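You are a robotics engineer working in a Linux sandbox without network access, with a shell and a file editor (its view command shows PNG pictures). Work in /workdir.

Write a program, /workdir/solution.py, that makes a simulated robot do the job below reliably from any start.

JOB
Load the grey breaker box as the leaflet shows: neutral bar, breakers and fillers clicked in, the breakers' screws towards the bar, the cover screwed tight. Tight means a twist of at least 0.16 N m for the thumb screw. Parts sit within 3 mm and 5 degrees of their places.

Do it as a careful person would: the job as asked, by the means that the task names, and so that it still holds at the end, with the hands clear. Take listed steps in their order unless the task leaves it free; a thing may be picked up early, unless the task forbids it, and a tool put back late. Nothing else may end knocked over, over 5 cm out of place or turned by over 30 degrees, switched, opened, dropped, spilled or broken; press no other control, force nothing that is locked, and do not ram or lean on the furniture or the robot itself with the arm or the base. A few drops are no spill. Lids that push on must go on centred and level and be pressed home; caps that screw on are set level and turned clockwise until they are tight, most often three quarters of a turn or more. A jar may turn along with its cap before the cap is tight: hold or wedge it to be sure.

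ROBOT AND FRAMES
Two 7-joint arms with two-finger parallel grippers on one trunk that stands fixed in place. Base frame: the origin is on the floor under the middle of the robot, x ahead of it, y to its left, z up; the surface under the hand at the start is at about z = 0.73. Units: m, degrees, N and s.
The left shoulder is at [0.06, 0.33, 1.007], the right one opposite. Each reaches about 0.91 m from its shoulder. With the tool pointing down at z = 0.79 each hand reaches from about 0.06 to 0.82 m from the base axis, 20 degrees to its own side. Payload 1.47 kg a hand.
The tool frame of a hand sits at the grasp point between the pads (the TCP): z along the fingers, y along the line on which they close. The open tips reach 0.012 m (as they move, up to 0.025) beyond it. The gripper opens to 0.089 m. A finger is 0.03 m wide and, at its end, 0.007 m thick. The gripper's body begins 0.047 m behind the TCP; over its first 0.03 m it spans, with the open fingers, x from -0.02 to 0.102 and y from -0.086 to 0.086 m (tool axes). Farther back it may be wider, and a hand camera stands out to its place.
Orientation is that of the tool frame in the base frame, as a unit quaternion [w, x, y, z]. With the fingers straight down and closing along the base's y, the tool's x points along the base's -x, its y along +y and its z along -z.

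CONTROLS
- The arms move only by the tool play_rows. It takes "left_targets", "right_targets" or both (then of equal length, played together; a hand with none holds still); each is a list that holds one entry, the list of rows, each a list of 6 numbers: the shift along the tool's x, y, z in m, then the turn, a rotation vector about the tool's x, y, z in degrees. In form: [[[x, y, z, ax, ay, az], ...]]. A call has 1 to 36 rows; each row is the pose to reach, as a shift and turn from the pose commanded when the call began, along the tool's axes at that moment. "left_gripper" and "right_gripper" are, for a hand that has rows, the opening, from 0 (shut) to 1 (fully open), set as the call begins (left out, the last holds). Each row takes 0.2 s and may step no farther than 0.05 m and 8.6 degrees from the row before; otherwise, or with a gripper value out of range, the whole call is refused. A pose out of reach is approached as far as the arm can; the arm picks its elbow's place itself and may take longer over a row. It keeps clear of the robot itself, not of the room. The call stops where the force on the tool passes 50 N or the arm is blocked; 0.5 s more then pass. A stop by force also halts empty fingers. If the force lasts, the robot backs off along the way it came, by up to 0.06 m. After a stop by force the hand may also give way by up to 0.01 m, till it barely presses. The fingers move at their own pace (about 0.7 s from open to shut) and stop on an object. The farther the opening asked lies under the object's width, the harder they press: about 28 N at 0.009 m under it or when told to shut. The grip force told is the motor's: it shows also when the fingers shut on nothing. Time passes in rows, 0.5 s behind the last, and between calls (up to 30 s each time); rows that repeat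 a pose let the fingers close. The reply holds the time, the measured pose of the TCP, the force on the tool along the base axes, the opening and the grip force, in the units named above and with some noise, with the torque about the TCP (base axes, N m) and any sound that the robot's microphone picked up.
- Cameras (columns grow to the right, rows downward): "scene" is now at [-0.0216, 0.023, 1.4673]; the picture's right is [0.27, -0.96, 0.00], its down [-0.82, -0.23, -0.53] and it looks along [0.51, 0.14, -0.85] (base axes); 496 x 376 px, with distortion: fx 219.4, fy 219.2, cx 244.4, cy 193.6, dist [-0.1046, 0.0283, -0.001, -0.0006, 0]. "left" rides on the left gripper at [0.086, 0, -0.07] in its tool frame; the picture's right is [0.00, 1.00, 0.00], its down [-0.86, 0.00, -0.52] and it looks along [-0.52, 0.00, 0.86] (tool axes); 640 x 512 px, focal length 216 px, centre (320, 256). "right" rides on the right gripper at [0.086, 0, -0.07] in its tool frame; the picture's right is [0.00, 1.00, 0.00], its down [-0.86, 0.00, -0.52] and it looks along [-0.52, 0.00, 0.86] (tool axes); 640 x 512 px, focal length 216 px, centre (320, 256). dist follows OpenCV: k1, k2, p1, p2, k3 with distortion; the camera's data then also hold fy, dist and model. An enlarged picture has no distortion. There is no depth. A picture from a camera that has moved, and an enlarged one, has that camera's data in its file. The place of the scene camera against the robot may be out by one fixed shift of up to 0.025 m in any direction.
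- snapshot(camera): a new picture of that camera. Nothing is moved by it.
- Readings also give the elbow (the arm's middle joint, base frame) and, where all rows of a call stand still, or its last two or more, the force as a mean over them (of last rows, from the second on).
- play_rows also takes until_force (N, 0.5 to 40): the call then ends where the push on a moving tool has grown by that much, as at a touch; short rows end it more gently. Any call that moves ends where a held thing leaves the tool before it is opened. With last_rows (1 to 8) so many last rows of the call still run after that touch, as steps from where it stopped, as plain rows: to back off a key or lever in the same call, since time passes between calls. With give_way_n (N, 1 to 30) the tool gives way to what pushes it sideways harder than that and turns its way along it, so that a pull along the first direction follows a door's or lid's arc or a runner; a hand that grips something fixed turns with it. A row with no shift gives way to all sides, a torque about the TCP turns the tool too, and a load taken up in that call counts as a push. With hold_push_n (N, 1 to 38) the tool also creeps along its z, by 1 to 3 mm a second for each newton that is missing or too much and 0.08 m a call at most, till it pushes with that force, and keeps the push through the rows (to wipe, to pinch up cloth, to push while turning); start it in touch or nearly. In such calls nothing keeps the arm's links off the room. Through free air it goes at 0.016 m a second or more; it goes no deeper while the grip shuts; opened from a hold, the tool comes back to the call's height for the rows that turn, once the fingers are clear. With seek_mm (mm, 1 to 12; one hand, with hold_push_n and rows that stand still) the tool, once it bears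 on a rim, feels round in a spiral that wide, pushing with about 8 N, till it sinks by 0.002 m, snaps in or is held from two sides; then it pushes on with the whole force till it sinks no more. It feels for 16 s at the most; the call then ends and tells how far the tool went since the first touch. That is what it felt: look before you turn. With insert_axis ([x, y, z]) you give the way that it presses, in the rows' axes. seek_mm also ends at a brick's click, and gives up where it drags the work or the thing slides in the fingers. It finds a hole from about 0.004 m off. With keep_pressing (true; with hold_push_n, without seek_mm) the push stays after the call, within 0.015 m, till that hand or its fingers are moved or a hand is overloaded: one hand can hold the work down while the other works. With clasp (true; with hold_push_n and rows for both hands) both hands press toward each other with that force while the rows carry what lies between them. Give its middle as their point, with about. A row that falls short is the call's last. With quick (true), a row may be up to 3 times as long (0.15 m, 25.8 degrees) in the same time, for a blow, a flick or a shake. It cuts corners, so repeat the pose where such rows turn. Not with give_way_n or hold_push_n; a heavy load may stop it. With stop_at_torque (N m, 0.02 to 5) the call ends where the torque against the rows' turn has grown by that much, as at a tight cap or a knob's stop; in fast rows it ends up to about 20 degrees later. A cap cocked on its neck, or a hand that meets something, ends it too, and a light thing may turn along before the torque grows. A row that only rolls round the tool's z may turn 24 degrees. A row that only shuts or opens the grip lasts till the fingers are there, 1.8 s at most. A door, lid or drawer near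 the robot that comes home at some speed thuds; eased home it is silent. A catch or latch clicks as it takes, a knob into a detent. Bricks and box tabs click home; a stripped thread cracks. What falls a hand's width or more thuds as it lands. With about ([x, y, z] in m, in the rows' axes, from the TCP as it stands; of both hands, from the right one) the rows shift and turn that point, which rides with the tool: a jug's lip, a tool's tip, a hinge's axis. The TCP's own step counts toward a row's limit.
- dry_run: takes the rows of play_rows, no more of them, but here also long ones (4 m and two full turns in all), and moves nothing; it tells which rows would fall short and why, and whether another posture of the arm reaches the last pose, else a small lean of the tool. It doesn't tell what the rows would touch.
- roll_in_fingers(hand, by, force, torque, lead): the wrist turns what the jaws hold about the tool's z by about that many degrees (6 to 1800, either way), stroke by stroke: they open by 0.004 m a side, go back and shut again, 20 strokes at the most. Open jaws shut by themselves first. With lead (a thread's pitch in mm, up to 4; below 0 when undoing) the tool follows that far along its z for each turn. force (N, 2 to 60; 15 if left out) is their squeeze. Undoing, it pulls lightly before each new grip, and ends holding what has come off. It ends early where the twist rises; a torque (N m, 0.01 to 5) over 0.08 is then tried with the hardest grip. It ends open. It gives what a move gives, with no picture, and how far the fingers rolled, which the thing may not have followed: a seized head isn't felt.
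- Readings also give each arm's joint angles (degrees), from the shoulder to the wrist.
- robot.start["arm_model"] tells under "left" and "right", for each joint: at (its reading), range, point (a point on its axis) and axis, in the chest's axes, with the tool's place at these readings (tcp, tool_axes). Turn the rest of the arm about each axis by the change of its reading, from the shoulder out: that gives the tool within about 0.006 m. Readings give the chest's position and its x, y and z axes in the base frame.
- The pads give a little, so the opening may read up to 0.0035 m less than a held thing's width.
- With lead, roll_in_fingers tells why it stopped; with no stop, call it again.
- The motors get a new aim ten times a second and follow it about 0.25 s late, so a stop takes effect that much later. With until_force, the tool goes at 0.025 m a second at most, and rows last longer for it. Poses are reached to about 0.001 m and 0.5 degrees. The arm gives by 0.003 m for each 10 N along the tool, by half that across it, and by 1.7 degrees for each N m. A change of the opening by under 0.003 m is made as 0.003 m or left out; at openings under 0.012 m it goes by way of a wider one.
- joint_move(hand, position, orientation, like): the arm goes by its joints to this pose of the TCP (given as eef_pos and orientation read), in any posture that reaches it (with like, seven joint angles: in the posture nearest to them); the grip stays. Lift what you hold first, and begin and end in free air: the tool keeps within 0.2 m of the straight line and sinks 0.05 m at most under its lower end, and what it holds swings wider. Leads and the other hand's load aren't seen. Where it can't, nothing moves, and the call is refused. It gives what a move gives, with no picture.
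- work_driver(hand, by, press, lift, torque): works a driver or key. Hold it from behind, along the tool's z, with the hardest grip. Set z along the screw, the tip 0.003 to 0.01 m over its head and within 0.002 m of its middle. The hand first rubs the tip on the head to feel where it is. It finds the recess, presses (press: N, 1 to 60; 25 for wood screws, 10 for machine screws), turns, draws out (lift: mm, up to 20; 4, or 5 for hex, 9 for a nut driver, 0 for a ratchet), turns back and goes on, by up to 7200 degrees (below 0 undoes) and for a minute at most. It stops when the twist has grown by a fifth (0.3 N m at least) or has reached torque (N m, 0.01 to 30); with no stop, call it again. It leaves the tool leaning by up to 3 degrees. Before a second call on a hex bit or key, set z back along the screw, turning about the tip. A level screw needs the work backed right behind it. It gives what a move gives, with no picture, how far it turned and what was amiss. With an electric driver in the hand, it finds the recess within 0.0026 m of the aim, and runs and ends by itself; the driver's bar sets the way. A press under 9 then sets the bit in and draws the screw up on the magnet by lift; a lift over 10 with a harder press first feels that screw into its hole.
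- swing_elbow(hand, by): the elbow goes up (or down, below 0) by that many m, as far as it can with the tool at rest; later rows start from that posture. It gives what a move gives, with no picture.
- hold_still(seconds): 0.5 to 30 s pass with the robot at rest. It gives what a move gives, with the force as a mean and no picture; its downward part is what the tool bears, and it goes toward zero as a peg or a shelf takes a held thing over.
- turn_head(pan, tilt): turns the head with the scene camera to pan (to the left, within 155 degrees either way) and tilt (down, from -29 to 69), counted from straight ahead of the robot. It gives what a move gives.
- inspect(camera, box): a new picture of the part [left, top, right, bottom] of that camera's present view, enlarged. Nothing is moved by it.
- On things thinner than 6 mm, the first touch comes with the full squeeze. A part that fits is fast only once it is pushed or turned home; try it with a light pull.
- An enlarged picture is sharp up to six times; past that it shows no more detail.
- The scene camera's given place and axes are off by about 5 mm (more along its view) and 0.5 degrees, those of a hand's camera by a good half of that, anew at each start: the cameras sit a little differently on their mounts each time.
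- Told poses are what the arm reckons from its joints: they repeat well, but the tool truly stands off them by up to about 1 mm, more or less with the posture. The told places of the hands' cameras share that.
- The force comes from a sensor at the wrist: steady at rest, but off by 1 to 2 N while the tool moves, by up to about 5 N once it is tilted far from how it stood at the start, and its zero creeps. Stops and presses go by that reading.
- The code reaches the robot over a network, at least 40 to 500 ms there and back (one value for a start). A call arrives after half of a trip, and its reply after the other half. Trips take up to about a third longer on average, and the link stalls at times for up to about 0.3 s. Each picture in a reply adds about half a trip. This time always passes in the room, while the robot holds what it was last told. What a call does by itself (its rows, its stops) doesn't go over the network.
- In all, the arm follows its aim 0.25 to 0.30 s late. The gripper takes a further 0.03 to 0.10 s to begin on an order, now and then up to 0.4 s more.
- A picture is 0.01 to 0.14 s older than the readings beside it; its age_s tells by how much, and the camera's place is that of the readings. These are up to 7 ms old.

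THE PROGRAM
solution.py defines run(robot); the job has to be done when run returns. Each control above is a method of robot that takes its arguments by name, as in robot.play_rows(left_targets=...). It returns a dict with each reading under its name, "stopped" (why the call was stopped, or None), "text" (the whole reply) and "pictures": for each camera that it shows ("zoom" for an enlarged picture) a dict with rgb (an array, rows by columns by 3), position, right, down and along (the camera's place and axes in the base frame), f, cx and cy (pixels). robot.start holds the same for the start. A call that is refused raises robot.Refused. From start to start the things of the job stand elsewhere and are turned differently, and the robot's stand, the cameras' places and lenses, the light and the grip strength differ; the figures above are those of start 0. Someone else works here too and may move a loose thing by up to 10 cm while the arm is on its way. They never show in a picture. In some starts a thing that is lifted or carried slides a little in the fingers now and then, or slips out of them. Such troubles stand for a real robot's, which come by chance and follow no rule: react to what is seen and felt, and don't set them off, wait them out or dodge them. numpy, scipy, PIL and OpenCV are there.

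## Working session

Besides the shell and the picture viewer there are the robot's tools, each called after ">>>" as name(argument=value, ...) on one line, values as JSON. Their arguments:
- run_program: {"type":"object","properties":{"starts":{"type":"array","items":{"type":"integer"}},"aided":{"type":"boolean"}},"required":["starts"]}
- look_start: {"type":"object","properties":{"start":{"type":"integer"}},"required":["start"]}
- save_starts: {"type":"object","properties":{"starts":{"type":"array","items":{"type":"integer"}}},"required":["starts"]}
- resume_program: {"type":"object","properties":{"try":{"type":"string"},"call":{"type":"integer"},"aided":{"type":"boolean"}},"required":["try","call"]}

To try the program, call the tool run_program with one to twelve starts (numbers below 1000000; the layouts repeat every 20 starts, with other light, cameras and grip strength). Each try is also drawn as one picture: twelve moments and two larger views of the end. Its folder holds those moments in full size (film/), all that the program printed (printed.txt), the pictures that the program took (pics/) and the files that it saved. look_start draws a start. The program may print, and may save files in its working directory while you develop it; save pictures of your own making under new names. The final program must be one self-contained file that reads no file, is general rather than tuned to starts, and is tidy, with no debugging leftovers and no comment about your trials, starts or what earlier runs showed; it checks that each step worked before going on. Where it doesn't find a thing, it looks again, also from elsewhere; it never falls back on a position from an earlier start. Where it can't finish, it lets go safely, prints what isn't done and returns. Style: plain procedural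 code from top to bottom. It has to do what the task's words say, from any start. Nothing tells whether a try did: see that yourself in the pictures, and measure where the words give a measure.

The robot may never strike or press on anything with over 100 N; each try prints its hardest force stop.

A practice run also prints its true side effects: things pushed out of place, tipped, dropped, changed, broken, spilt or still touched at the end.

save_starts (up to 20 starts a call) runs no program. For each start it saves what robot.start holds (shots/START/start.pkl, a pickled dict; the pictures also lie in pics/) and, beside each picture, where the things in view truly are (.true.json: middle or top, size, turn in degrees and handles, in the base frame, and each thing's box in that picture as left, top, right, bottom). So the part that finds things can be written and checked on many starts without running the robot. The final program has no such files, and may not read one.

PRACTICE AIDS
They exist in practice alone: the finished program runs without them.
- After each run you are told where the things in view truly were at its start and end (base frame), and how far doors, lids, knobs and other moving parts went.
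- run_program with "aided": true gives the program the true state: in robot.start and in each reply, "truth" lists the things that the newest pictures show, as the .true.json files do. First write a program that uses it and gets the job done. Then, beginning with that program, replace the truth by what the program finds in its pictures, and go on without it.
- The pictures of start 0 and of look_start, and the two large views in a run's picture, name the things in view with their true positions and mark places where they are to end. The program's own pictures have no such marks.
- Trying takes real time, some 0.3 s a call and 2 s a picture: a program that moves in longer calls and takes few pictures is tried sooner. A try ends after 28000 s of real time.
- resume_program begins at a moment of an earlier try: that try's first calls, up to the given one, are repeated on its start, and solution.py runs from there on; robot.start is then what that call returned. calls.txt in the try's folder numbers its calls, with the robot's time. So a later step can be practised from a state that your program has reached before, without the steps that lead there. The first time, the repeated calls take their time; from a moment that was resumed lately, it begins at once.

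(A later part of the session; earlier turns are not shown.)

View /workdir/pics/scenes0.png

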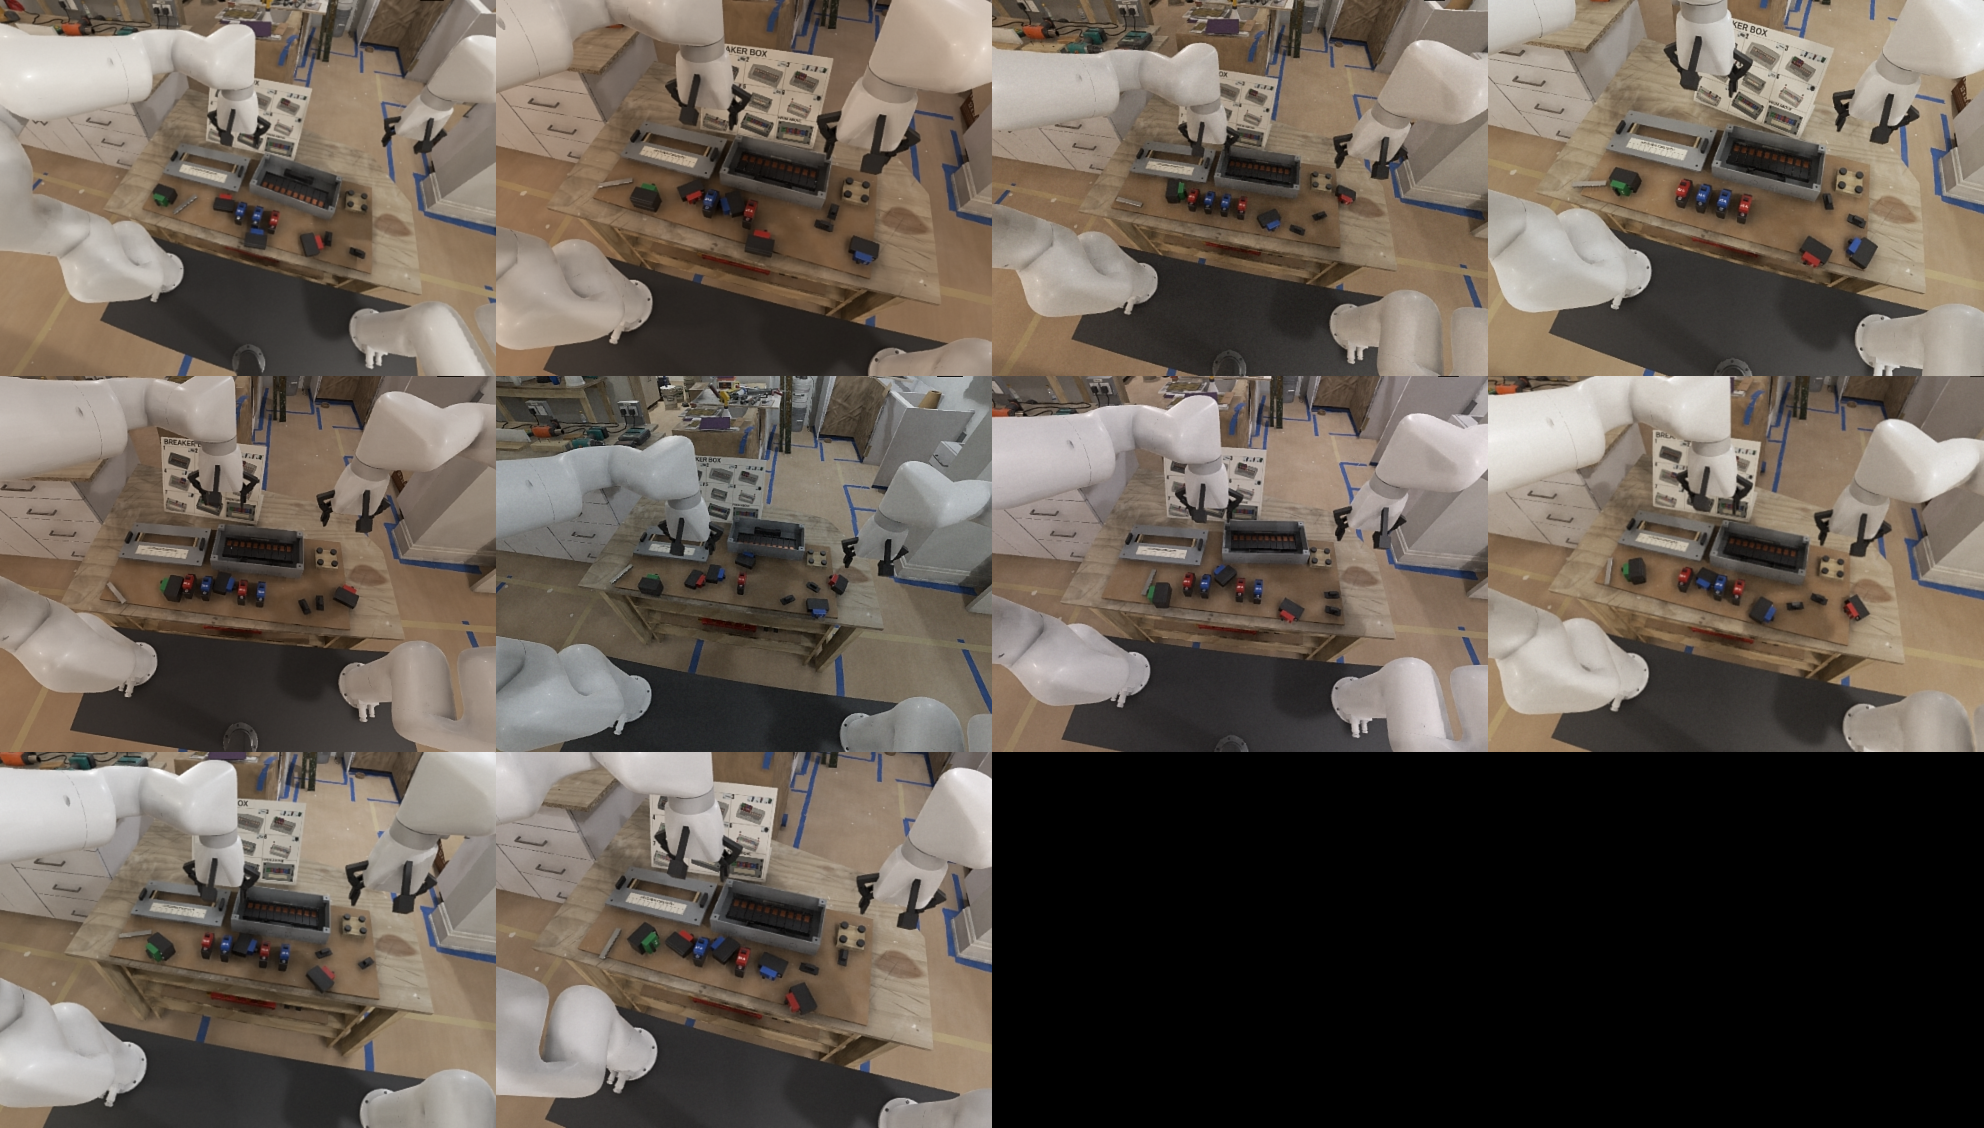

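```bash
cd /workdir; sed -n '120,400p' all.txt | grep -v "thumb screw" | cut -c1-120 | sed 's/\[0.025, 0.075, 0.073\]//; s/ breaker//; s/\[\]$//; s/\[0.025, 0.054, 0.027\]//'
```

```text
== 7 [0.4387, 0.1472, 1.0679] [0.4307, -0.1682, 1.0181] [12.6, 56.3] [0.0, -0.0002, 1.0068] [0.0, 0.0, 1.0, 0.0] [0.0, 0
   housing [0.552, 0.03, 0.773] [0.32, 0.17, 0.062] -93.0 0 [0.742, 0.804] 
   cover [0.57, 0.389, 0.77] [0.328, 0.178, 0.029] -93.0 0 [0.756, 0.785] 
   neutral bar [0.373, 0.54, 0.747] [0.11, 0.01, 0.016] -159.0 90 [0.742, 0.752] 
   double [0.379, 0.439, 0.767] [0.05, 0.075, 0.073] -71.0 90 [0.742, 0.792] 
   twenty amp [0.379, 0.073, 0.778]  -93.0 0 [0.742, 0.815] 
   fifteen amp [0.406, 0.188, 0.754]  -13.0 90 [0.742, 0.767] 
   twenty amp [0.401, -0.3, 0.752]  -93.0 81 [0.729, 0.776] 
   twenty amp [0.388, 0.253, 0.778]  -93.0 0 [0.742, 0.815] 
   fifteen amp [0.333, -0.018, 0.754]  79.0 90 [0.742, 0.767] 
   fifteen amp [0.382, 0.133, 0.778]  -93.0 0 [0.742, 0.815] 
   filler plate [0.375, -0.111, 0.755]  -163.0 0 [0.742, 0.769] 
   filler plate [0.416, -0.186, 0.755]  165.0 0 [0.742, 0.769] 
== 8 [0.4425, 0.1353, 1.0164] [0.4176, -0.1996, 1.0815] [10.4, 54.3] [0.0002, -0.0001, 1.0069] [0.0, 0.0, 1.0, 0.0] [0.0
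   housing [0.63, -0.015, 0.773] [0.32, 0.17, 0.062] -90.0 0 [0.742, 0.804] 
   cover [0.63, 0.345, 0.77] [0.328, 0.178, 0.029] -90.0 0 [0.756, 0.785] 
   neutral bar [0.468, 0.461, 0.747] [0.11, 0.01, 0.016] 110.0 90 [0.742, 0.752] 
   double [0.413, 0.353, 0.767] [0.05, 0.075, 0.073] -28.0 90 [0.742, 0.792] 
   twenty amp [0.455, 0.02, 0.778]  -90.0 0 [0.742, 0.815] 
   fifteen amp [0.455, 0.14, 0.778]  -90.0 0 [0.742, 0.815] 
   twenty amp [0.413, -0.165, 0.754]  140.0 90 [0.742, 0.767] 
   twenty amp [0.455, 0.2, 0.778]  -90.0 0 [0.742, 0.815] 
   fifteen amp [0.455, -0.04, 0.778]  -90.0 0 [0.742, 0.815] 
   fifteen amp [0.484, 0.081, 0.754]  78.0 90 [0.742, 0.767] 
   filler plate [0.504, -0.167, 0.755]  -150.0 0 [0.742, 0.769] 
   filler plate [0.491, -0.304, 0.755]  40.0 0 [0.742, 0.769] 
== 9 [0.4025, 0.2285, 1.0529] [0.433, -0.1629, 1.0092] [15.0, 58.0] [0.0001, 0.0, 1.0069] [0.0, 0.0, 1.0, 0.0] [0.0, 0.0
   housing [0.541, 0.091, 0.773] [0.32, 0.17, 0.062] -91.0 0 [0.742, 0.804] 
   cover [0.547, 0.45, 0.77] [0.328, 0.178, 0.029] -91.0 0 [0.756, 0.785] 
   neutral bar [0.334, 0.532, 0.747] [0.11, 0.01, 0.016] -1.0 90 [0.742, 0.752] 
   double [0.363, 0.418, 0.767] [0.05, 0.075, 0.073] 68.0 90 [0.742, 0.792] 
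   twenty amp [0.366, 0.128, 0.778]  -91.0 0 [0.742, 0.815] 
   fifteen amp [0.368, 0.248, 0.778]  -91.0 0 [0.742, 0.815] 
   twenty amp [0.299, -0.04, 0.754]  -53.0 90 [0.742, 0.767] 
   twenty amp [0.392, 0.319, 0.754]  156.0 90 [0.742, 0.767] 
   fifteen amp [0.374, 0.049, 0.754]  -12.0 90 [0.742, 0.767] 
   fifteen amp [0.403, 0.198, 0.754]  -110.0 90 [0.742, 0.767] 
   filler plate [0.402, -0.055, 0.755]  175.0 0 [0.742, 0.769] 
   filler plate [0.464, -0.147, 0.755]  86.0 0 [0.742, 0.769] 
== 10 [0.3661, 0.1386, 1.0761] [0.4361, -0.1552, 0.9921] [16.3, 57.7] [-0.0001, 0.0001, 1.007] [0.0, 0.0, 1.0, 0.0] [0.0
   housing [0.557, 0.017, 0.773] [0.32, 0.17, 0.062] -89.0 0 [0.742, 0.804] 
   cover [0.55, 0.377, 0.77] [0.328, 0.178, 0.029] -89.0 0 [0.756, 0.785] 
   neutral bar [0.374, 0.547, 0.747] [0.11, 0.01, 0.016] -106.0 90 [0.742, 0.752] 
   double [0.319, 0.355, 0.767] [0.05, 0.075, 0.073] -28.0 90 [0.742, 0.792] 
   twenty amp [0.381, 0.049, 0.778]  -89.0 0 [0.742, 0.815] 
   fifteen amp [0.379, 0.169, 0.778]  -89.0 0 [0.742, 0.815] 
   twenty amp [0.432, -0.095, 0.754]  179.0 90 [0.742, 0.767] 
   twenty amp [0.378, 0.229, 0.778]  -89.0 0 [0.742, 0.815] 
   fifteen amp [0.313, 0.213, 0.754]  -180.0 90 [0.742, 0.767] 
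   fifteen amp [0.38, 0.109, 0.778]  -89.0 0 [0.742, 0.815] 
   filler plate [0.477, -0.2, 0.755]  -35.0 0 [0.742, 0.769] 
   filler plate [0.362, -0.264, 0.755]  -26.0 0 [0.742, 0.769] 
== 11 [0.4493, 0.112, 0.9881] [0.4197, -0.1966, 1.0517] [9.1, 58.3] [0.0001, 0.0002, 1.0069] [0.0, 0.0, 1.0, 0.0] [0.001
   housing [0.53, -0.015, 0.773] [0.32, 0.17, 0.062] -90.0 0 [0.742, 0.804] 
   cover [0.53, 0.345, 0.77] [0.328, 0.178, 0.029] -90.0 0 [0.756, 0.785] 
   neutral bar [0.328, 0.415, 0.747] [0.11, 0.01, 0.016] -15.0 90 [0.742, 0.752] 
   double [0.374, 0.304, 0.767] [0.05, 0.075, 0.073] 103.0 90 [0.742, 0.792] 
   twenty amp [0.355, 0.02, 0.778]  -90.0 0 [0.742, 0.815] 
   fifteen amp [0.355, 0.14, 0.778]  -90.0 0 [0.742, 0.815] 
   twenty amp [0.373, -0.124, 0.754]  -100.0 90 [0.742, 0.767] 
   twenty amp [0.354, 0.223, 0.754]  76.0 90 [0.742, 0.767] 
   fifteen amp [0.298, -0.027, 0.754]  -88.0 90 [0.742, 0.767] 
   fifteen amp [0.355, 0.08, 0.778]  -90.0 0 [0.742, 0.815] 
   filler plate [0.383, -0.204, 0.755]  -70.0 0 [0.742, 0.769] 
   filler plate [0.327, -0.285, 0.755]  -65.0 0 [0.742, 0.769] 
== 12 [0.4333, 0.1629, 1.0238] [0.42, -0.1946, 1.0232] [6.5, 51.0] [-0.0001, 0.0001, 1.0069] [0.0, 0.0, 1.0, 0.0] [0.001
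   housing [0.711, -0.019, 0.773] [0.32, 0.17, 0.062] 92.0 0 [0.742, 0.804] 
   cover [0.642, 0.348, 0.77] [0.328, 0.178, 0.029] -89.0 0 [0.756, 0.785] 
   neutral bar [0.478, 0.466, 0.747] [0.11, 0.01, 0.016] -161.0 90 [0.742, 0.752] 
   double [0.495, 0.4, 0.767] [0.05, 0.075, 0.073] -77.0 90 [0.742, 0.792] 
   twenty amp [0.473, 0.02, 0.778]  -89.0 0 [0.742, 0.815] 
   fifteen amp [0.471, 0.14, 0.778]  -89.0 0 [0.742, 0.815] 
   twenty amp [0.474, -0.1, 0.778]  -89.0 0 [0.742, 0.815] 
   twenty amp [0.501, 0.205, 0.754]  27.0 90 [0.742, 0.767] 
   fifteen amp [0.473, -0.04, 0.778]  -89.0 0 [0.742, 0.815] 
   fifteen amp [0.472, 0.08, 0.778]  -89.0 0 [0.742, 0.815] 
   filler plate [0.517, -0.174, 0.755]  -98.0 0 [0.742, 0.769] 
   filler plate [0.465, -0.29, 0.755]  166.0 0 [0.742, 0.769] 
== 13 [0.3912, 0.0269, 1.0902] [0.4972, -0.3272, 1.01] [5.6, 57.8] [-0.0, 0.0002, 1.007] [0.0, -0.001, 1.0, -0.002] [0.0
   housing [0.53, -0.065, 0.773] [0.32, 0.17, 0.062] -90.0 0 [0.742, 0.804] 
   cover [0.53, 0.295, 0.77] [0.328, 0.178, 0.029] -90.0 0 [0.756, 0.785] 
   neutral bar [0.33, 0.465, 0.747] [0.11, 0.01, 0.016] 117.0 90 [0.742, 0.752] 
   double [0.355, 0.323, 0.767] [0.05, 0.075, 0.073] -102.0 90 [0.742, 0.792] 
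   twenty amp [0.355, -0.03, 0.778]  -90.0 0 [0.742, 0.815] 
   fifteen amp [0.355, 0.09, 0.778]  -90.0 0 [0.742, 0.815] 
   twenty amp [0.302, -0.373, 0.754]  -95.0 90 [0.742, 0.767] 
   twenty amp [0.376, 0.155, 0.754]  173.0 90 [0.742, 0.767] 
   fifteen amp [0.29, -0.269, 0.754]  -11.0 90 [0.742, 0.767] 
   fifteen amp [0.371, 0.026, 0.754]  -80.0 90 [0.742, 0.767] 
   filler plate [0.389, -0.3, 0.755]  -33.0 0 [0.742, 0.769] 
   filler plate [0.464, -0.318, 0.755]  -171.0 0 [0.742, 0.769] 
== 14 [0.4489, 0.2894, 1.0023] [0.4347, -0.1584, 1.0006] [22.0, 59.1] [0.0, 0.0001, 1.0072] [0.001, 0.0, 1.0, -0.001] [0
   housing [0.523, 0.045, 0.773] [0.32, 0.17, 0.062] -91.0 0 [0.742, 0.804] 
   cover [0.53, 0.445, 0.77] [0.328, 0.178, 0.029] -90.0 0 [0.756, 0.785] 
   neutral bar [0.323, 0.594, 0.747] [0.11, 0.01, 0.016] -171.0 90 [0.742, 0.752] 
   double [0.339, 0.425, 0.767] [0.05, 0.075, 0.073] -6.0 90 [0.742, 0.792] 
   twenty amp [0.355, 0.12, 0.778]  -90.0 0 [0.742, 0.815] 
   fifteen amp [0.355, 0.24, 0.778]  -90.0 0 [0.742, 0.815] 
   twenty amp [0.291, -0.036, 0.754]  -30.0 90 [0.742, 0.767] 
   twenty amp [0.383, 0.305, 0.754]  -72.0 90 [0.742, 0.767] 
   fifteen amp [0.347, 0.054, 0.754]  107.0 90 [0.742, 0.767] 
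   fifteen amp [0.355, 0.18, 0.778]  -90.0 0 [0.742, 0.815] 
   filler plate [0.385, -0.062, 0.755]  -43.0 0 [0.742, 0.769] 
   filler plate [0.379, -0.2, 0.755]  119.0 0 [0.742, 0.769] 
== 15 [0.4512, 0.2351, 1.0509] [0.4247, -0.1844, 1.0664] [12.8, 60.9] [-0.0, 0.0001, 1.0068] [0.0, 0.0, 1.0, 0.0] [0.001
   housing [0.48, 0.035, 0.773] [0.32, 0.17, 0.062] -90.0 0 [0.742, 0.804] 
   cover [0.48, 0.395, 0.77] [0.328, 0.178, 0.029] -90.0 0 [0.756, 0.785] 
   neutral bar [0.261, 0.402, 0.747] [0.11, 0.01, 0.016] -82.0 90 [0.742, 0.752] 
   double [0.337, 0.349, 0.767] [0.05, 0.075, 0.073] 8.0 90 [0.742, 0.792] 
   twenty amp [0.305, 0.07, 0.778]  -90.0 0 [0.742, 0.815] 
   fifteen amp [0.327, 0.193, 0.754]  -73.0 90 [0.742, 0.767] 
   twenty amp [0.3, 0.008, 0.754]  92.0 90 [0.742, 0.767] 
   twenty amp [0.305, 0.25, 0.778]  -90.0 0 [0.742, 0.815] 
   fifteen amp [0.244, -0.178, 0.754]  75.0 90 [0.742, 0.767] 
   fifteen amp [0.305, 0.13, 0.778]  -90.0 0 [0.742, 0.815] 
   filler plate [0.368, -0.217, 0.755]  0.0 0 [0.742, 0.769] 
   filler plate [0.297, -0.214, 0.755]  6.0 0 [0.742, 0.769] 
== 16 [0.4867, 0.1059, 1.0373] [0.4146, -0.2626, 1.0978] [-1.8, 54.7] [0.0002, -0.0, 1.007] [0.001, 0.0, 1.0, 0.0] [0.0,
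   housing [0.597, -0.067, 0.773] [0.32, 0.17, 0.062] -90.0 0 [0.742, 0.804] 
   cover [0.596, 0.293, 0.77] [0.328, 0.178, 0.029] -90.0 0 [0.756, 0.785] 
   neutral bar [0.411, 0.315, 0.747] [0.11, 0.01, 0.016] 32.0 90 [0.742, 0.752] 
   double [0.382, 0.169, 0.767] [0.05, 0.075, 0.073] 170.0 90 [0.742, 0.792] 
   twenty amp [0.46, -0.031, 0.754]  84.0 90 [0.742, 0.767] 
   fifteen amp [0.422, 0.088, 0.778]  -90.0 0 [0.742, 0.815] 
   twenty amp [0.503, -0.388, 0.754]  11.0 90 [0.742, 0.767] 
   twenty amp [0.462, 0.152, 0.754]  157.0 90 [0.742, 0.767] 
   fifteen amp [0.359, -0.049, 0.754]  50.0 90 [0.742, 0.767] 
   fifteen amp [0.422, 0.028, 0.778]  -90.0 0 [0.742, 0.815] 
   filler plate [0.481, -0.269, 0.755]  -104.0 0 [0.742, 0.769] 
   filler plate [0.395, -0.351, 0.755]  26.0 0 [0.742, 0.769] 
== 17 [0.4477, 0.1178, 0.9958] [0.3821, -0.2611, 1.0979] [8.6, 60.2] [-0.0002, -0.0001, 1.0067] [0.0, 0.0, 1.0, 0.0] [0.
   housing [0.489, -0.056, 0.773] [0.32, 0.17, 0.062] -89.0 0 [0.742, 0.804] 
   cover [0.485, 0.304, 0.77] [0.328, 0.178, 0.029] -89.0 0 [0.756, 0.785] 
   neutral bar [0.332, 0.378, 0.747] [0.11, 0.01, 0.016] 54.0 90 [0.742, 0.752] 
   double [0.266, 0.255, 0.767] [0.05, 0.075, 0.073] 47.0 90 [0.742, 0.792] 
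   twenty amp [0.314, -0.023, 0.778]  -89.0 0 [0.742, 0.815] 
   fifteen amp [0.338, 0.094, 0.754]  -94.0 90 [0.742, 0.767] 
   twenty amp [0.238, -0.116, 0.754]  -179.0 90 [0.742, 0.767] 
   twenty amp [0.316, 0.16, 0.754]  54.0 90 [0.742, 0.767] 
   fifteen amp [0.345, -0.121, 0.754]  7.0 90 [0.742, 0.767] 
   fifteen amp [0.313, 0.037, 0.778]  -89.0 0 [0.742, 0.815] 
   filler plate [0.401, -0.29, 0.755]  121.0 0 [0.742, 0.769] 
   filler plate [0.327, -0.35, 0.755]  -78.0 0 [0.742, 0.769] 
== 18 [0.4447, 0.1291, 1.0104] [0.4125, -0.2101, 1.0313] [8.4, 54.6] [0.0001, -0.0001, 1.007] [-0.001, -0.001, 1.0, 0.0]
   housing [0.593, -0.055, 0.773] [0.32, 0.17, 0.062] -90.0 0 [0.742, 0.804] 
   cover [0.595, 0.305, 0.77] [0.328, 0.178, 0.029] -90.0 0 [0.756, 0.785] 
   neutral bar [0.399, 0.322, 0.747] [0.11, 0.01, 0.016] 24.0 90 [0.742, 0.752] 
   double [0.411, 0.422, 0.767] [0.05, 0.075, 0.073] 86.0 90 [0.742, 0.792] 
   twenty amp [0.418, -0.018, 0.778]  -90.0 0 [0.742, 0.815] 
   fifteen amp [0.428, 0.091, 0.754]  81.0 90 [0.742, 0.767] 
   twenty amp [0.447, -0.131, 0.754]  -83.0 90 [0.742, 0.767] 
   twenty amp [0.419, 0.162, 0.778]  -90.0 0 [0.742, 0.815] 
   fifteen amp [0.417, -0.078, 0.778]  -90.0 0 [0.742, 0.815] 
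   fifteen amp [0.418, 0.042, 0.778]  -90.0 0 [0.742, 0.815] 
   filler plate [0.386, -0.206, 0.755]  35.0 0 [0.742, 0.769] 
   filler plate [0.452, -0.289, 0.755]  121.0 0 [0.742, 0.769] 
== 19 [0.3778, 0.1018, 1.0952] [0.4907, -0.3077, 1.0153] [1.6, 56.2] [0.0001, 0.0002, 1.007] [0.0, 0.0, 1.0, -0.001] [0.
   housing [0.598, -0.094, 0.773] [0.32, 0.17, 0.062] 86.0 0 [0.742, 0.804] 
   cover [0.53, 0.295, 0.77] [0.328, 0.178, 0.029] -90.0 0 [0.756, 0.785] 
   neutral bar [0.322, 0.385, 0.747] [0.11, 0.01, 0.016] -59.0 90 [0.742, 0.752] 
   double [0.326, 0.262, 0.767] [0.05, 0.075, 0.073] -115.0 90 [0.742, 0.792] 
   twenty amp [0.355, -0.03, 0.778]  -90.0 0 [0.742, 0.815] 
   fifteen amp [0.355, 0.09, 0.778]  -90.0 0 [0.742, 0.815] 
   twenty amp [0.318, -0.172, 0.754]  117.0 90 [0.742, 0.767] 
   twenty amp [0.389, 0.143, 0.754]  130.0 90 [0.742, 0.767] 
   fifteen amp [0.355, -0.09, 0.778]  -90.0 0 [0.742, 0.815] 
   fifteen amp [0.355, 0.03, 0.778]  -90.0 0 [0.742, 0.815] 
   filler plate [0.329, -0.328, 0.755]  25.0 0 [0.742, 0.769] 
   filler plate [0.427, -0.288, 0.755]  -160.0 0 [0.742, 0.769] 
```

>>> look_start(start=5)

```text
clock: 0.0
left_eef_pos: [0.4222, 0.1897, 1.0261]
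left_orientation: [0.0, 0.0, 1.0, 0.0]
left_contact_force: [0.0, 0.0, 0.0]
left_wrist_torque: [0.0, 0.0, 0.0]
left_grip_width: 0.0888
left_grasp_force: 0.0
left_joint angles: [38.7, -18.1, -15.3, 124.9, -4.9, 72.6, -154.4]
left_elbow: [0.0351, 0.368, 1.301]
right_eef_pos: [0.4555, -0.2811, 1.0026]
right_orientation: [0.0, 0.001, 1.0, 0.003]
right_contact_force: [0.0, 0.0, 0.0]
right_wrist_torque: [0.0, 0.0, 0.0]
right_grip_width: 0.0888
right_grasp_force: 0.0
right_joint angles: [71.7, -28.6, -54.8, 125.4, -23.8, 73.4, -152.3]
right_elbow: [0.065, -0.451, 1.2787]
chest position: [-0.0, 0.0, 1.007]
chest axes: [[1.0, -0.0002, 0.0], [0.0002, 1.0, 0.0], [0.0, 0.0, 1.0]]
head pan, tilt: [8.9, 50.6]
pictures: runs/002_start5/pics/000_scene.png, runs/002_start5/pics/000_right.png, runs/002_start5/pics/000_left.png
```

```bash
cd /workdir; mkdir -p dev; cat > dev/base.py <<'EOF'
import numpy as np, cv2, pickle, time
from scipy.spatial.transform import Rotation as Rot

def qrot(q):
    return Rot.from_quat([q[1], q[2], q[3], q[0]]).as_matrix()
def rquat(R):
    q = Rot.from_matrix(R).as_quat(); return [float(q[3]), float(q[0]), float(q[1]), float(q[2])]
def rz(d): return Rot.from_euler('z', d, degrees=True).as_matrix()
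def ry(d): return Rot.from_euler('y', d, degrees=True).as_matrix()
def rx(d): return Rot.from_euler('x', d, degrees=True).as_matrix()
DOWN = np.diag([-1.0, 1.0, -1.0])
S = {}
def upd(r):
    S['r'] = r
    return r
def pose(h):
    r = S['r']; return np.array(r[h + '_eef_pos']), qrot(r[h + '_orientation'])
def go(robot, h, p, R, step=0.04, astep=8, **kw):
    p = np.array(p, float)
    while True:
        p0, R0 = pose(h)
        d = R0.T @ (p - p0); w = Rot.from_matrix(R0.T @ R).as_rotvec(degrees=True)
        n = max(1, int(np.ceil(max(np.linalg.norm(d) / step, np.linalg.norm(w) / astep))))
        rows = [[float(v) for v in np.r_[d, w] * (i + 1) / n] for i in range(min(n, 36))]
        r = upd(robot.play_rows(**{h + '_targets': [rows]}, **kw))
        if n <= 36 or r['stopped']: return r
EOF
cat dev/base.py > solution.py; cat >> solution.py <<'EOF'
def run(robot):
    upd(robot.start)
    r = go(robot, 'left', [0.40, 0.45, 1.05], DOWN)
    print(r['text']); print(r.keys())
    r = robot.turn_head(pan=5, tilt=40); print(r['text'])
    r = robot.snapshot(camera='scene'); print(r['text'])
    r = robot.inspect(camera='scene', box=[170, 130, 310, 250]); print(r['text'], {k:(v if k!='rgb' else v.shape) for k,v in r['pictures']['zoom'].items()})
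    # camera looking at leaflet
    r = go(robot, 'left', [0.55, 0.10, 1.0], ry(-25) @ DOWN)
    print(r['text'])
    robot.snapshot(camera='left')
    robot.inspect(camera='left', box=[160, 60, 480, 320])
    r = go(robot, 'left', [0.60, 0.10, 0.93], ry(-35) @ DOWN)
    print(r['text'])
    robot.snapshot(camera='left')
    robot.inspect(camera='left', box=[160, 60, 480, 320])
EOF
```

```text
(no output)
```

>>> run_program(starts=[0], aided=true)

```text
start 0: the program ran to its end; ended at 11 s after 10 calls; force stops 0; side effects: none; picture: runs/003_start0/film.png
truly, at the start (base frame, m): breaker housing middle [0.5, -0.026, 0.773], turned 82.0 degrees; breaker cover middle [0.506, 0.346, 0.77], turned -91.0 degrees; neutral bar middle [0.315, 0.365, 0.747], turned -30.0 degrees; double breaker middle [0.314, 0.451, 0.767], turned -6.0 degrees; twenty amp breaker middle [0.324, 0.025, 0.778], turned -91.0 degrees; fifteen amp breaker middle [0.327, 0.145, 0.778], turned -91.0 degrees; twenty amp breaker middle [0.285, -0.124, 0.754], turned 114.0 degrees; twenty amp breaker middle [0.362, 0.219, 0.754], turned -174.0 degrees; fifteen amp breaker middle [0.257, 0.071, 0.754], turned -177.0 degrees; fifteen amp breaker middle [0.325, 0.085, 0.778], turned -91.0 degrees; filler plate middle [0.32, -0.175, 0.755], turned -91.0 degrees; filler plate middle [0.293, -0.279, 0.755], turned 170.0 degrees; thumb screw middle [0.472, -0.243, 0.761], turned -91.0 degrees; thumb screw middle [0.524, -0.244, 0.761], turned -91.0 degrees; thumb screw middle [0.471, -0.295, 0.761], turned -91.0 degrees; thumb screw middle [0.523, -0.296, 0.761], turned -91.0 degrees
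truly, at the end (base frame, m): breaker housing middle [0.5, -0.026, 0.773], turned 82.0 degrees; breaker cover middle [0.506, 0.346, 0.77], turned -91.0 degrees; neutral bar middle [0.315, 0.365, 0.747], turned -30.0 degrees; double breaker middle [0.314, 0.451, 0.767], turned -6.0 degrees; twenty amp breaker middle [0.324, 0.025, 0.778], turned -91.0 degrees; fifteen amp breaker middle [0.327, 0.145, 0.778], turned -91.0 degrees; twenty amp breaker middle [0.285, -0.124, 0.754], turned 114.0 degrees; twenty amp breaker middle [0.362, 0.219, 0.754], turned -174.0 degrees; fifteen amp breaker middle [0.257, 0.071, 0.754], turned -177.0 degrees; fifteen amp breaker middle [0.325, 0.085, 0.778], turned -91.0 degrees; filler plate middle [0.32, -0.175, 0.755], turned -91.0 degrees; filler plate middle [0.293, -0.279, 0.755], turned 170.0 degrees; thumb screw middle [0.472, -0.243, 0.761], turned -91.0 degrees; thumb screw middle [0.524, -0.244, 0.761], turned -91.0 degrees; thumb screw middle [0.471, -0.295, 0.761], turned -91.0 degrees; thumb screw middle [0.523, -0.296, 0.761], turned -91.0 degrees
t angles: [40.5, -36.4, -44.8, 124.5, -24.9, 83.8, -175.3]
left_elbow: [-0.0249, 0.4519, 1.2651]
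right_eef_pos: [0.5498, -0.2953, 1.0222]
right_orientation: [0.0, 0.0, 1.0, 0.0]
right_contact_force: [0.1, 0.2, 0.1]
right_wrist_torque: [-0.02, 0.01, 0.0]
right_grip_width: 0.0888
right_grasp_force: 0.0
right_joint angles: [110.2, -43.0, -80.7, 102.0, -42.4, 87.5, -145.0]
right_elbow: [0.175, -0.4939, 1.227]
chest position: [0.0, 0.0001, 1.0069]
chest axes: [[1.0, 0.0, 0.0], [0.0, 1.0, 0.0], [0.0, 0.0, 1.0]]
head pan, tilt: [5.0, 40.0]
taken
3.06 times; it has an f, cx and cy of its own {'position': array([0.0044, 0.0094, 1.498 ]), 'right': array([ 0.0879, -0.9961,  0.    ]), 'down': array([-0.6403, -0.0565, -0.7661]), 'along': array([ 0.7631,  0.0673, -0.6427]), 'f': 672.1, 'cx': 261.8, 'cy': 198.6, 'age_s': 0.021, 'rgb': (375, 496, 3)}
clock: 8.2
left_eef_pos: [0.5504, 0.1023, 0.9992]
left_orientation: [0.217, 0.0, 0.976, 0.0]
left_contact_force: [0.4, 0.0, 0.1]
left_wrist_torque: [0.0, 0.06, 0.01]
left_grip_width: 0.0888
left_grasp_force: 0.1
left_joint angles: [65.1, -2.4, -36.5, 121.7, -20.7, 39.6, -138.1]
left_elbow: [0.101, 0.3161, 1.3019]
right_eef_pos: [0.5498, -0.2953, 1.0222]
right_orientation: [0.0, 0.0, 1.0, 0.0]
right_contact_force: [-0.1, 0.1, -0.1]
right_wrist_torque: [-0.01, -0.02, 0.0]
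right_grip_width: 0.0888
right_grasp_force: 0.1
right_joint angles: [110.2, -43.0, -80.7, 102.0, -42.4, 87.5, -145.0]
right_elbow: [0.175, -0.4939, 1.227]
left joints allow a turn about the tool's z of: [30.0, -310.0]
chest position: [0.0, 0.0001, 1.0069]
chest axes: [[1.0, 0.0, 0.0], [0.0, 1.0, 0.0], [0.0, 0.0, 1.0]]
head pan, tilt: [5.0, 40.0]
clock: 10.7
left_eef_pos: [0.6004, 0.0985, 0.9306]
left_orientation: [0.299, -0.001, 0.954, -0.001]
left_contact_force: [0.7, -0.6, -0.2]
left_wrist_torque: [0.08, 0.07, 0.06]
left_grip_width: 0.0888
left_grasp_force: 0.1
left_joint angles: [61.7, 11.6, -38.3, 124.7, -27.2, 16.1, -129.7]
left_elbow: [0.1361, 0.2579, 1.286]
right_eef_pos: [0.5499, -0.2953, 1.0223]
right_orientation: [0.0, 0.0, 1.0, 0.0]
right_contact_force: [0.0, 0.1, -0.2]
right_wrist_torque: [0.0, -0.01, 0.0]
right_grip_width: 0.0888
right_grasp_force: 0.0
right_joint angles: [110.2, -43.0, -80.7, 102.0, -42.4, 87.5, -145.0]
right_elbow: [0.175, -0.4939, 1.227]
left joints allow a turn about the tool's z of: [50.0, -360.0]
chest position: [0.0, 0.0001, 1.0069]
chest axes: [[1.0, 0.0, 0.0], [0.0, 1.0, 0.0], [0.0, 0.0, 1.0]]
head pan, tilt: [5.0, 40.0]
```

```bash
cd /workdir/runs/003_start0; ls -R . | head -60; cat calls.txt; head -30 printed.txt; python3 -c "
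from PIL import Image
import glob
for f in sorted(glob.glob('pics/*.png')): print(f, Image.open(f).size)"
```

```text
.:
calls.txt
film
film.png
pics
printed.txt
solution.py

./film:
00_0s.png
01_0s.png
02_4s.png
03_4s.png
04_4s.png
05_4s.png
06_11s.png
07_11s.png
08_11s.png
09_11s.png
10_11s.png
11_11s.png

./pics:
000_left.json
000_left.png
000_right.json
000_right.png
000_scene.json
000_scene.png
003_scene.json
003_scene.png
004_zoom.json
004_zoom.png
006_left.json
006_left.png
007_zoom.json
007_zoom.png
010_left.json
010_left.png
011_zoom.json
011_zoom.png
1 2.8 s play_rows
2 4.2 s turn_head
3 4.3 s snapshot
4 4.5 s inspect
5 8.2 s play_rows
6 8.3 s snapshot
7 8.6 s inspect
8 10.7 s play_rows
9 10.8 s snapshot
10 11.1 s inspect
clock: 2.8
left_eef_pos: [0.3997, 0.449, 1.0508]
left_orientation: [0.0, 0.0, 1.0, 0.0]
left_contact_force: [0.1, 0.0, 0.2]
left_wrist_torque: [0.0, 0.01, 0.0]
left_grip_width: 0.0888
left_grasp_force: 0.0
left_joint angles: [40.5, -36.4, -44.8, 124.5, -24.9, 83.8, -175.3]
left_elbow: [-0.0249, 0.4519, 1.2651]
right_eef_pos: [0.5499, -0.2953, 1.0223]
right_orientation: [0.0, 0.0, 1.0, 0.0]
right_contact_force: [0.1, 0.0, 0.0]
right_wrist_torque: [0.0, 0.01, -0.01]
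right_grip_width: 0.0888
right_grasp_force: 0.0
right_joint angles: [110.2, -43.0, -80.7, 101.9, -42.4, 87.5, -145.0]
right_elbow: [0.175, -0.4939, 1.227]
left joints allow a turn about the tool's z of: [50.0, -360.0]
chest position: [0.0, 0.0001, 1.0069]
chest axes: [[1.0, 0.0, 0.0], [0.0, 1.0, 0.0], [0.0, 0.0, 1.0]]
head pan, tilt: [15.9, 58.3]
dict_keys(['stopped', 'text', 'clock', 'left_eef_pos', 'left_orientation', 'left_contact_force', 'left_wrist_torque', 'left_grip_width', 'left_grasp_force', 'left_joint angles', 'left_elbow', 'right_eef_pos', 'right_orientation', 'right_contact_force', 'right_wrist_torque', 'right_grip_width', 'right_grasp_force', 'right_joint angles', 'right_elbow', "left joints allow a turn about the tool's z of", 'chest position', 'chest axes', 'head pan, tilt', 'truth', 'pictures'])
clock: 4.2
left_eef_pos: [0.3997, 0.449, 1.0508]
left_orientation: [0.0, 0.0, 1.0, 0.0]
left_contact_force: [0.2, -0.3, 0.1]
left_wrist_torque: [0.04, 0.03, 0.0]
left_grip_width: 0.0888
left_grasp_force: 0.1
left_joint angles: [40.5, -36.4, -44.8, 124.5, -24.9, 83.8, -175.3]
pics/000_left.png (640, 512)
pics/000_right.png (640, 512)
pics/000_scene.png (496, 376)
pics/003_scene.png (496, 376)
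pics/004_zoom.png (496, 375)
pics/006_left.png (640, 512)
pics/007_zoom.png (640, 512)
pics/010_left.png (640, 512)
pics/011_zoom.png (640, 512)
```

View /workdir/runs/003_start0/pics/004_zoom.png

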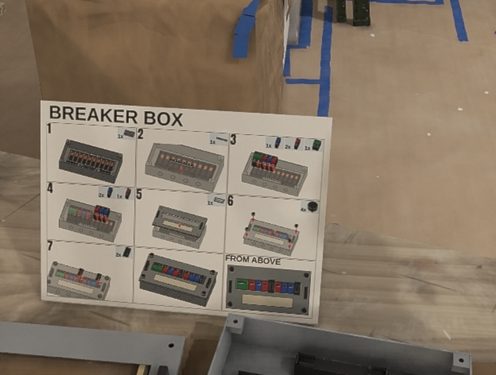

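View /workdir/runs/003_start0/pics/007_zoom.png

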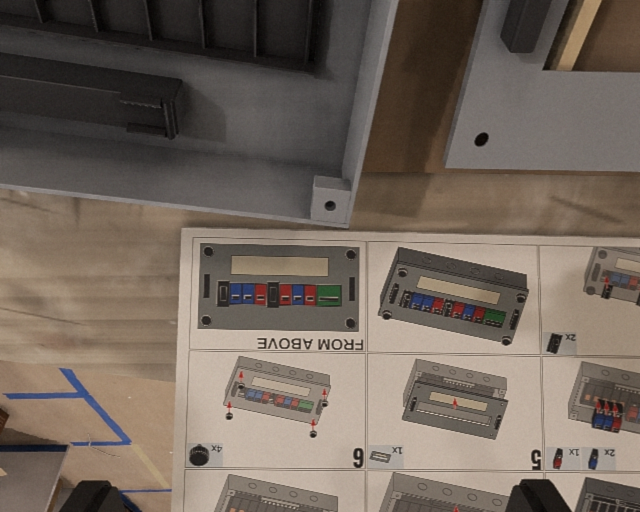

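View /workdir/runs/003_start0/pics/010_left.png

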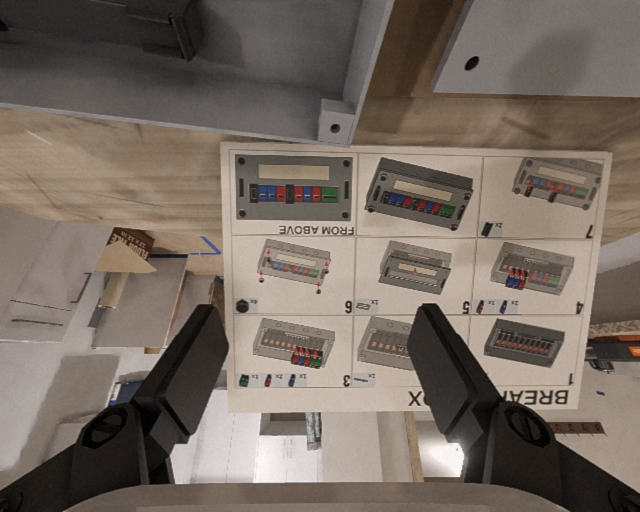

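```bash
cd /workdir; cat dev/base.py > solution.py; cat >> solution.py <<'EOF'
def proj(pic, P):
    d = np.array(P) - pic['position']
    z = d @ pic['along']
    return pic['cx'] + pic['f'] * (d @ pic['right']) / z, pic['cy'] + pic['f'] * (d @ pic['down']) / z
def run(robot):
    upd(robot.start)
    r = go(robot, 'left', [0.58, 0.12, 0.96], ry(-45) @ DOWN)
    robot.snapshot(camera='left')
    r = go(robot, 'left', [0.66, 0.12, 0.90], ry(-35) @ DOWN)
    robot.snapshot(camera='left')
    r = go(robot, 'left', [0.60, 0.1, 0.93], ry(-35) @ DOWN, left_gripper=1.0)
    for y in (150, 230, 310):
        for x in (225, 350, 475):
            robot.inspect(camera='left', box=[x, y-5, x+130, y+99])
EOF
```

```text
(no output)
```

>>> run_program(starts=[0])

```text
start 0: the program ran to its end; ended at 7 s after 14 calls; force stops 0; side effects: none; picture: runs/004_start0/film.png
truly, at the start (base frame, m): breaker housing middle [0.5, -0.026, 0.773], turned 82.0 degrees; breaker cover middle [0.506, 0.346, 0.77], turned -91.0 degrees; neutral bar middle [0.315, 0.365, 0.747], turned -30.0 degrees; double breaker middle [0.314, 0.451, 0.767], turned -6.0 degrees; twenty amp breaker middle [0.324, 0.025, 0.778], turned -91.0 degrees; fifteen amp breaker middle [0.327, 0.145, 0.778], turned -91.0 degrees; twenty amp breaker middle [0.285, -0.124, 0.754], turned 114.0 degrees; twenty amp breaker middle [0.362, 0.219, 0.754], turned -174.0 degrees; fifteen amp breaker middle [0.257, 0.071, 0.754], turned -177.0 degrees; fifteen amp breaker middle [0.325, 0.085, 0.778], turned -91.0 degrees; filler plate middle [0.32, -0.175, 0.755], turned -91.0 degrees; filler plate middle [0.293, -0.279, 0.755], turned 170.0 degrees; thumb screw middle [0.472, -0.243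, 0.761], turned -91.0 degrees; thumb screw middle [0.524, -0.244, 0.761], turned -91.0 degrees; thumb screw middle [0.471, -0.295, 0.761], turned -91.0 degrees; thumb screw middle [0.523, -0.296, 0.761], turned -91.0 degrees
truly, at the end (base frame, m): breaker housing middle [0.5, -0.026, 0.773], turned 82.0 degrees; breaker cover middle [0.506, 0.346, 0.77], turned -91.0 degrees; neutral bar middle [0.315, 0.365, 0.747], turned -30.0 degrees; double breaker middle [0.314, 0.451, 0.767], turned -6.0 degrees; twenty amp breaker middle [0.324, 0.025, 0.778], turned -91.0 degrees; fifteen amp breaker middle [0.327, 0.145, 0.778], turned -91.0 degrees; twenty amp breaker middle [0.285, -0.124, 0.754], turned 114.0 degrees; twenty amp breaker middle [0.362, 0.219, 0.754], turned -174.0 degrees; fifteen amp breaker middle [0.257, 0.071, 0.754], turned -177.0 degrees; fifteen amp breaker middle [0.325, 0.085, 0.778], turned -91.0 degrees; filler plate middle [0.32, -0.175, 0.755], turned -91.0 degrees; filler plate middle [0.293, -0.279, 0.755], turned 170.0 degrees; thumb screw middle [0.472, -0.243, 0.761], turned -91.0 degrees; thumb screw middle [0.524, -0.244, 0.761], turned -91.0 degrees; thumb screw middle [0.471, -0.295, 0.761], turned -91.0 degrees; thumb screw middle [0.523, -0.296, 0.761], turned -91.0 degrees
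```

```bash
cd /workdir; cat > dev/mont.py <<'EOF'
import sys,glob
from PIL import Image, ImageDraw
def mont(files,out,cols=3,rot=False,scale=1.0,label=True):
    ims=[Image.open(f).convert('RGB') for f in files]
    if rot: ims=[i.rotate(180) for i in ims]
    if scale!=1: ims=[i.resize((int(i.width*scale),int(i.height*scale)),Image.LANCZOS) for i in ims]
    w=max(i.width for i in ims);h=max(i.height for i in ims)
    W=Image.new('RGB',(w*cols,h*((len(ims)+cols-1)//cols)))
    for k,i in enumerate(ims):
        if label: ImageDraw.Draw(i).text((3,3),'/'.join(files[k].split('/')[-3::2]),fill=(255,255,0))
        W.paste(i,((k%cols)*w,(k//cols)*h))
    W.save(out)
if __name__=='__main__':
    a=sys.argv[1:]
    out=a[0];cols=int(a[1]);scale=float(a[2]);rot='-r' in a
    mont([f for f in a[3:] if f!='-r'],out,cols,rot,scale)
EOF
python3 dev/mont.py pics/m.png 3 1 -r $(ls -r runs/004_start0/pics/*zoom.png)
```

```text
(no output)
```

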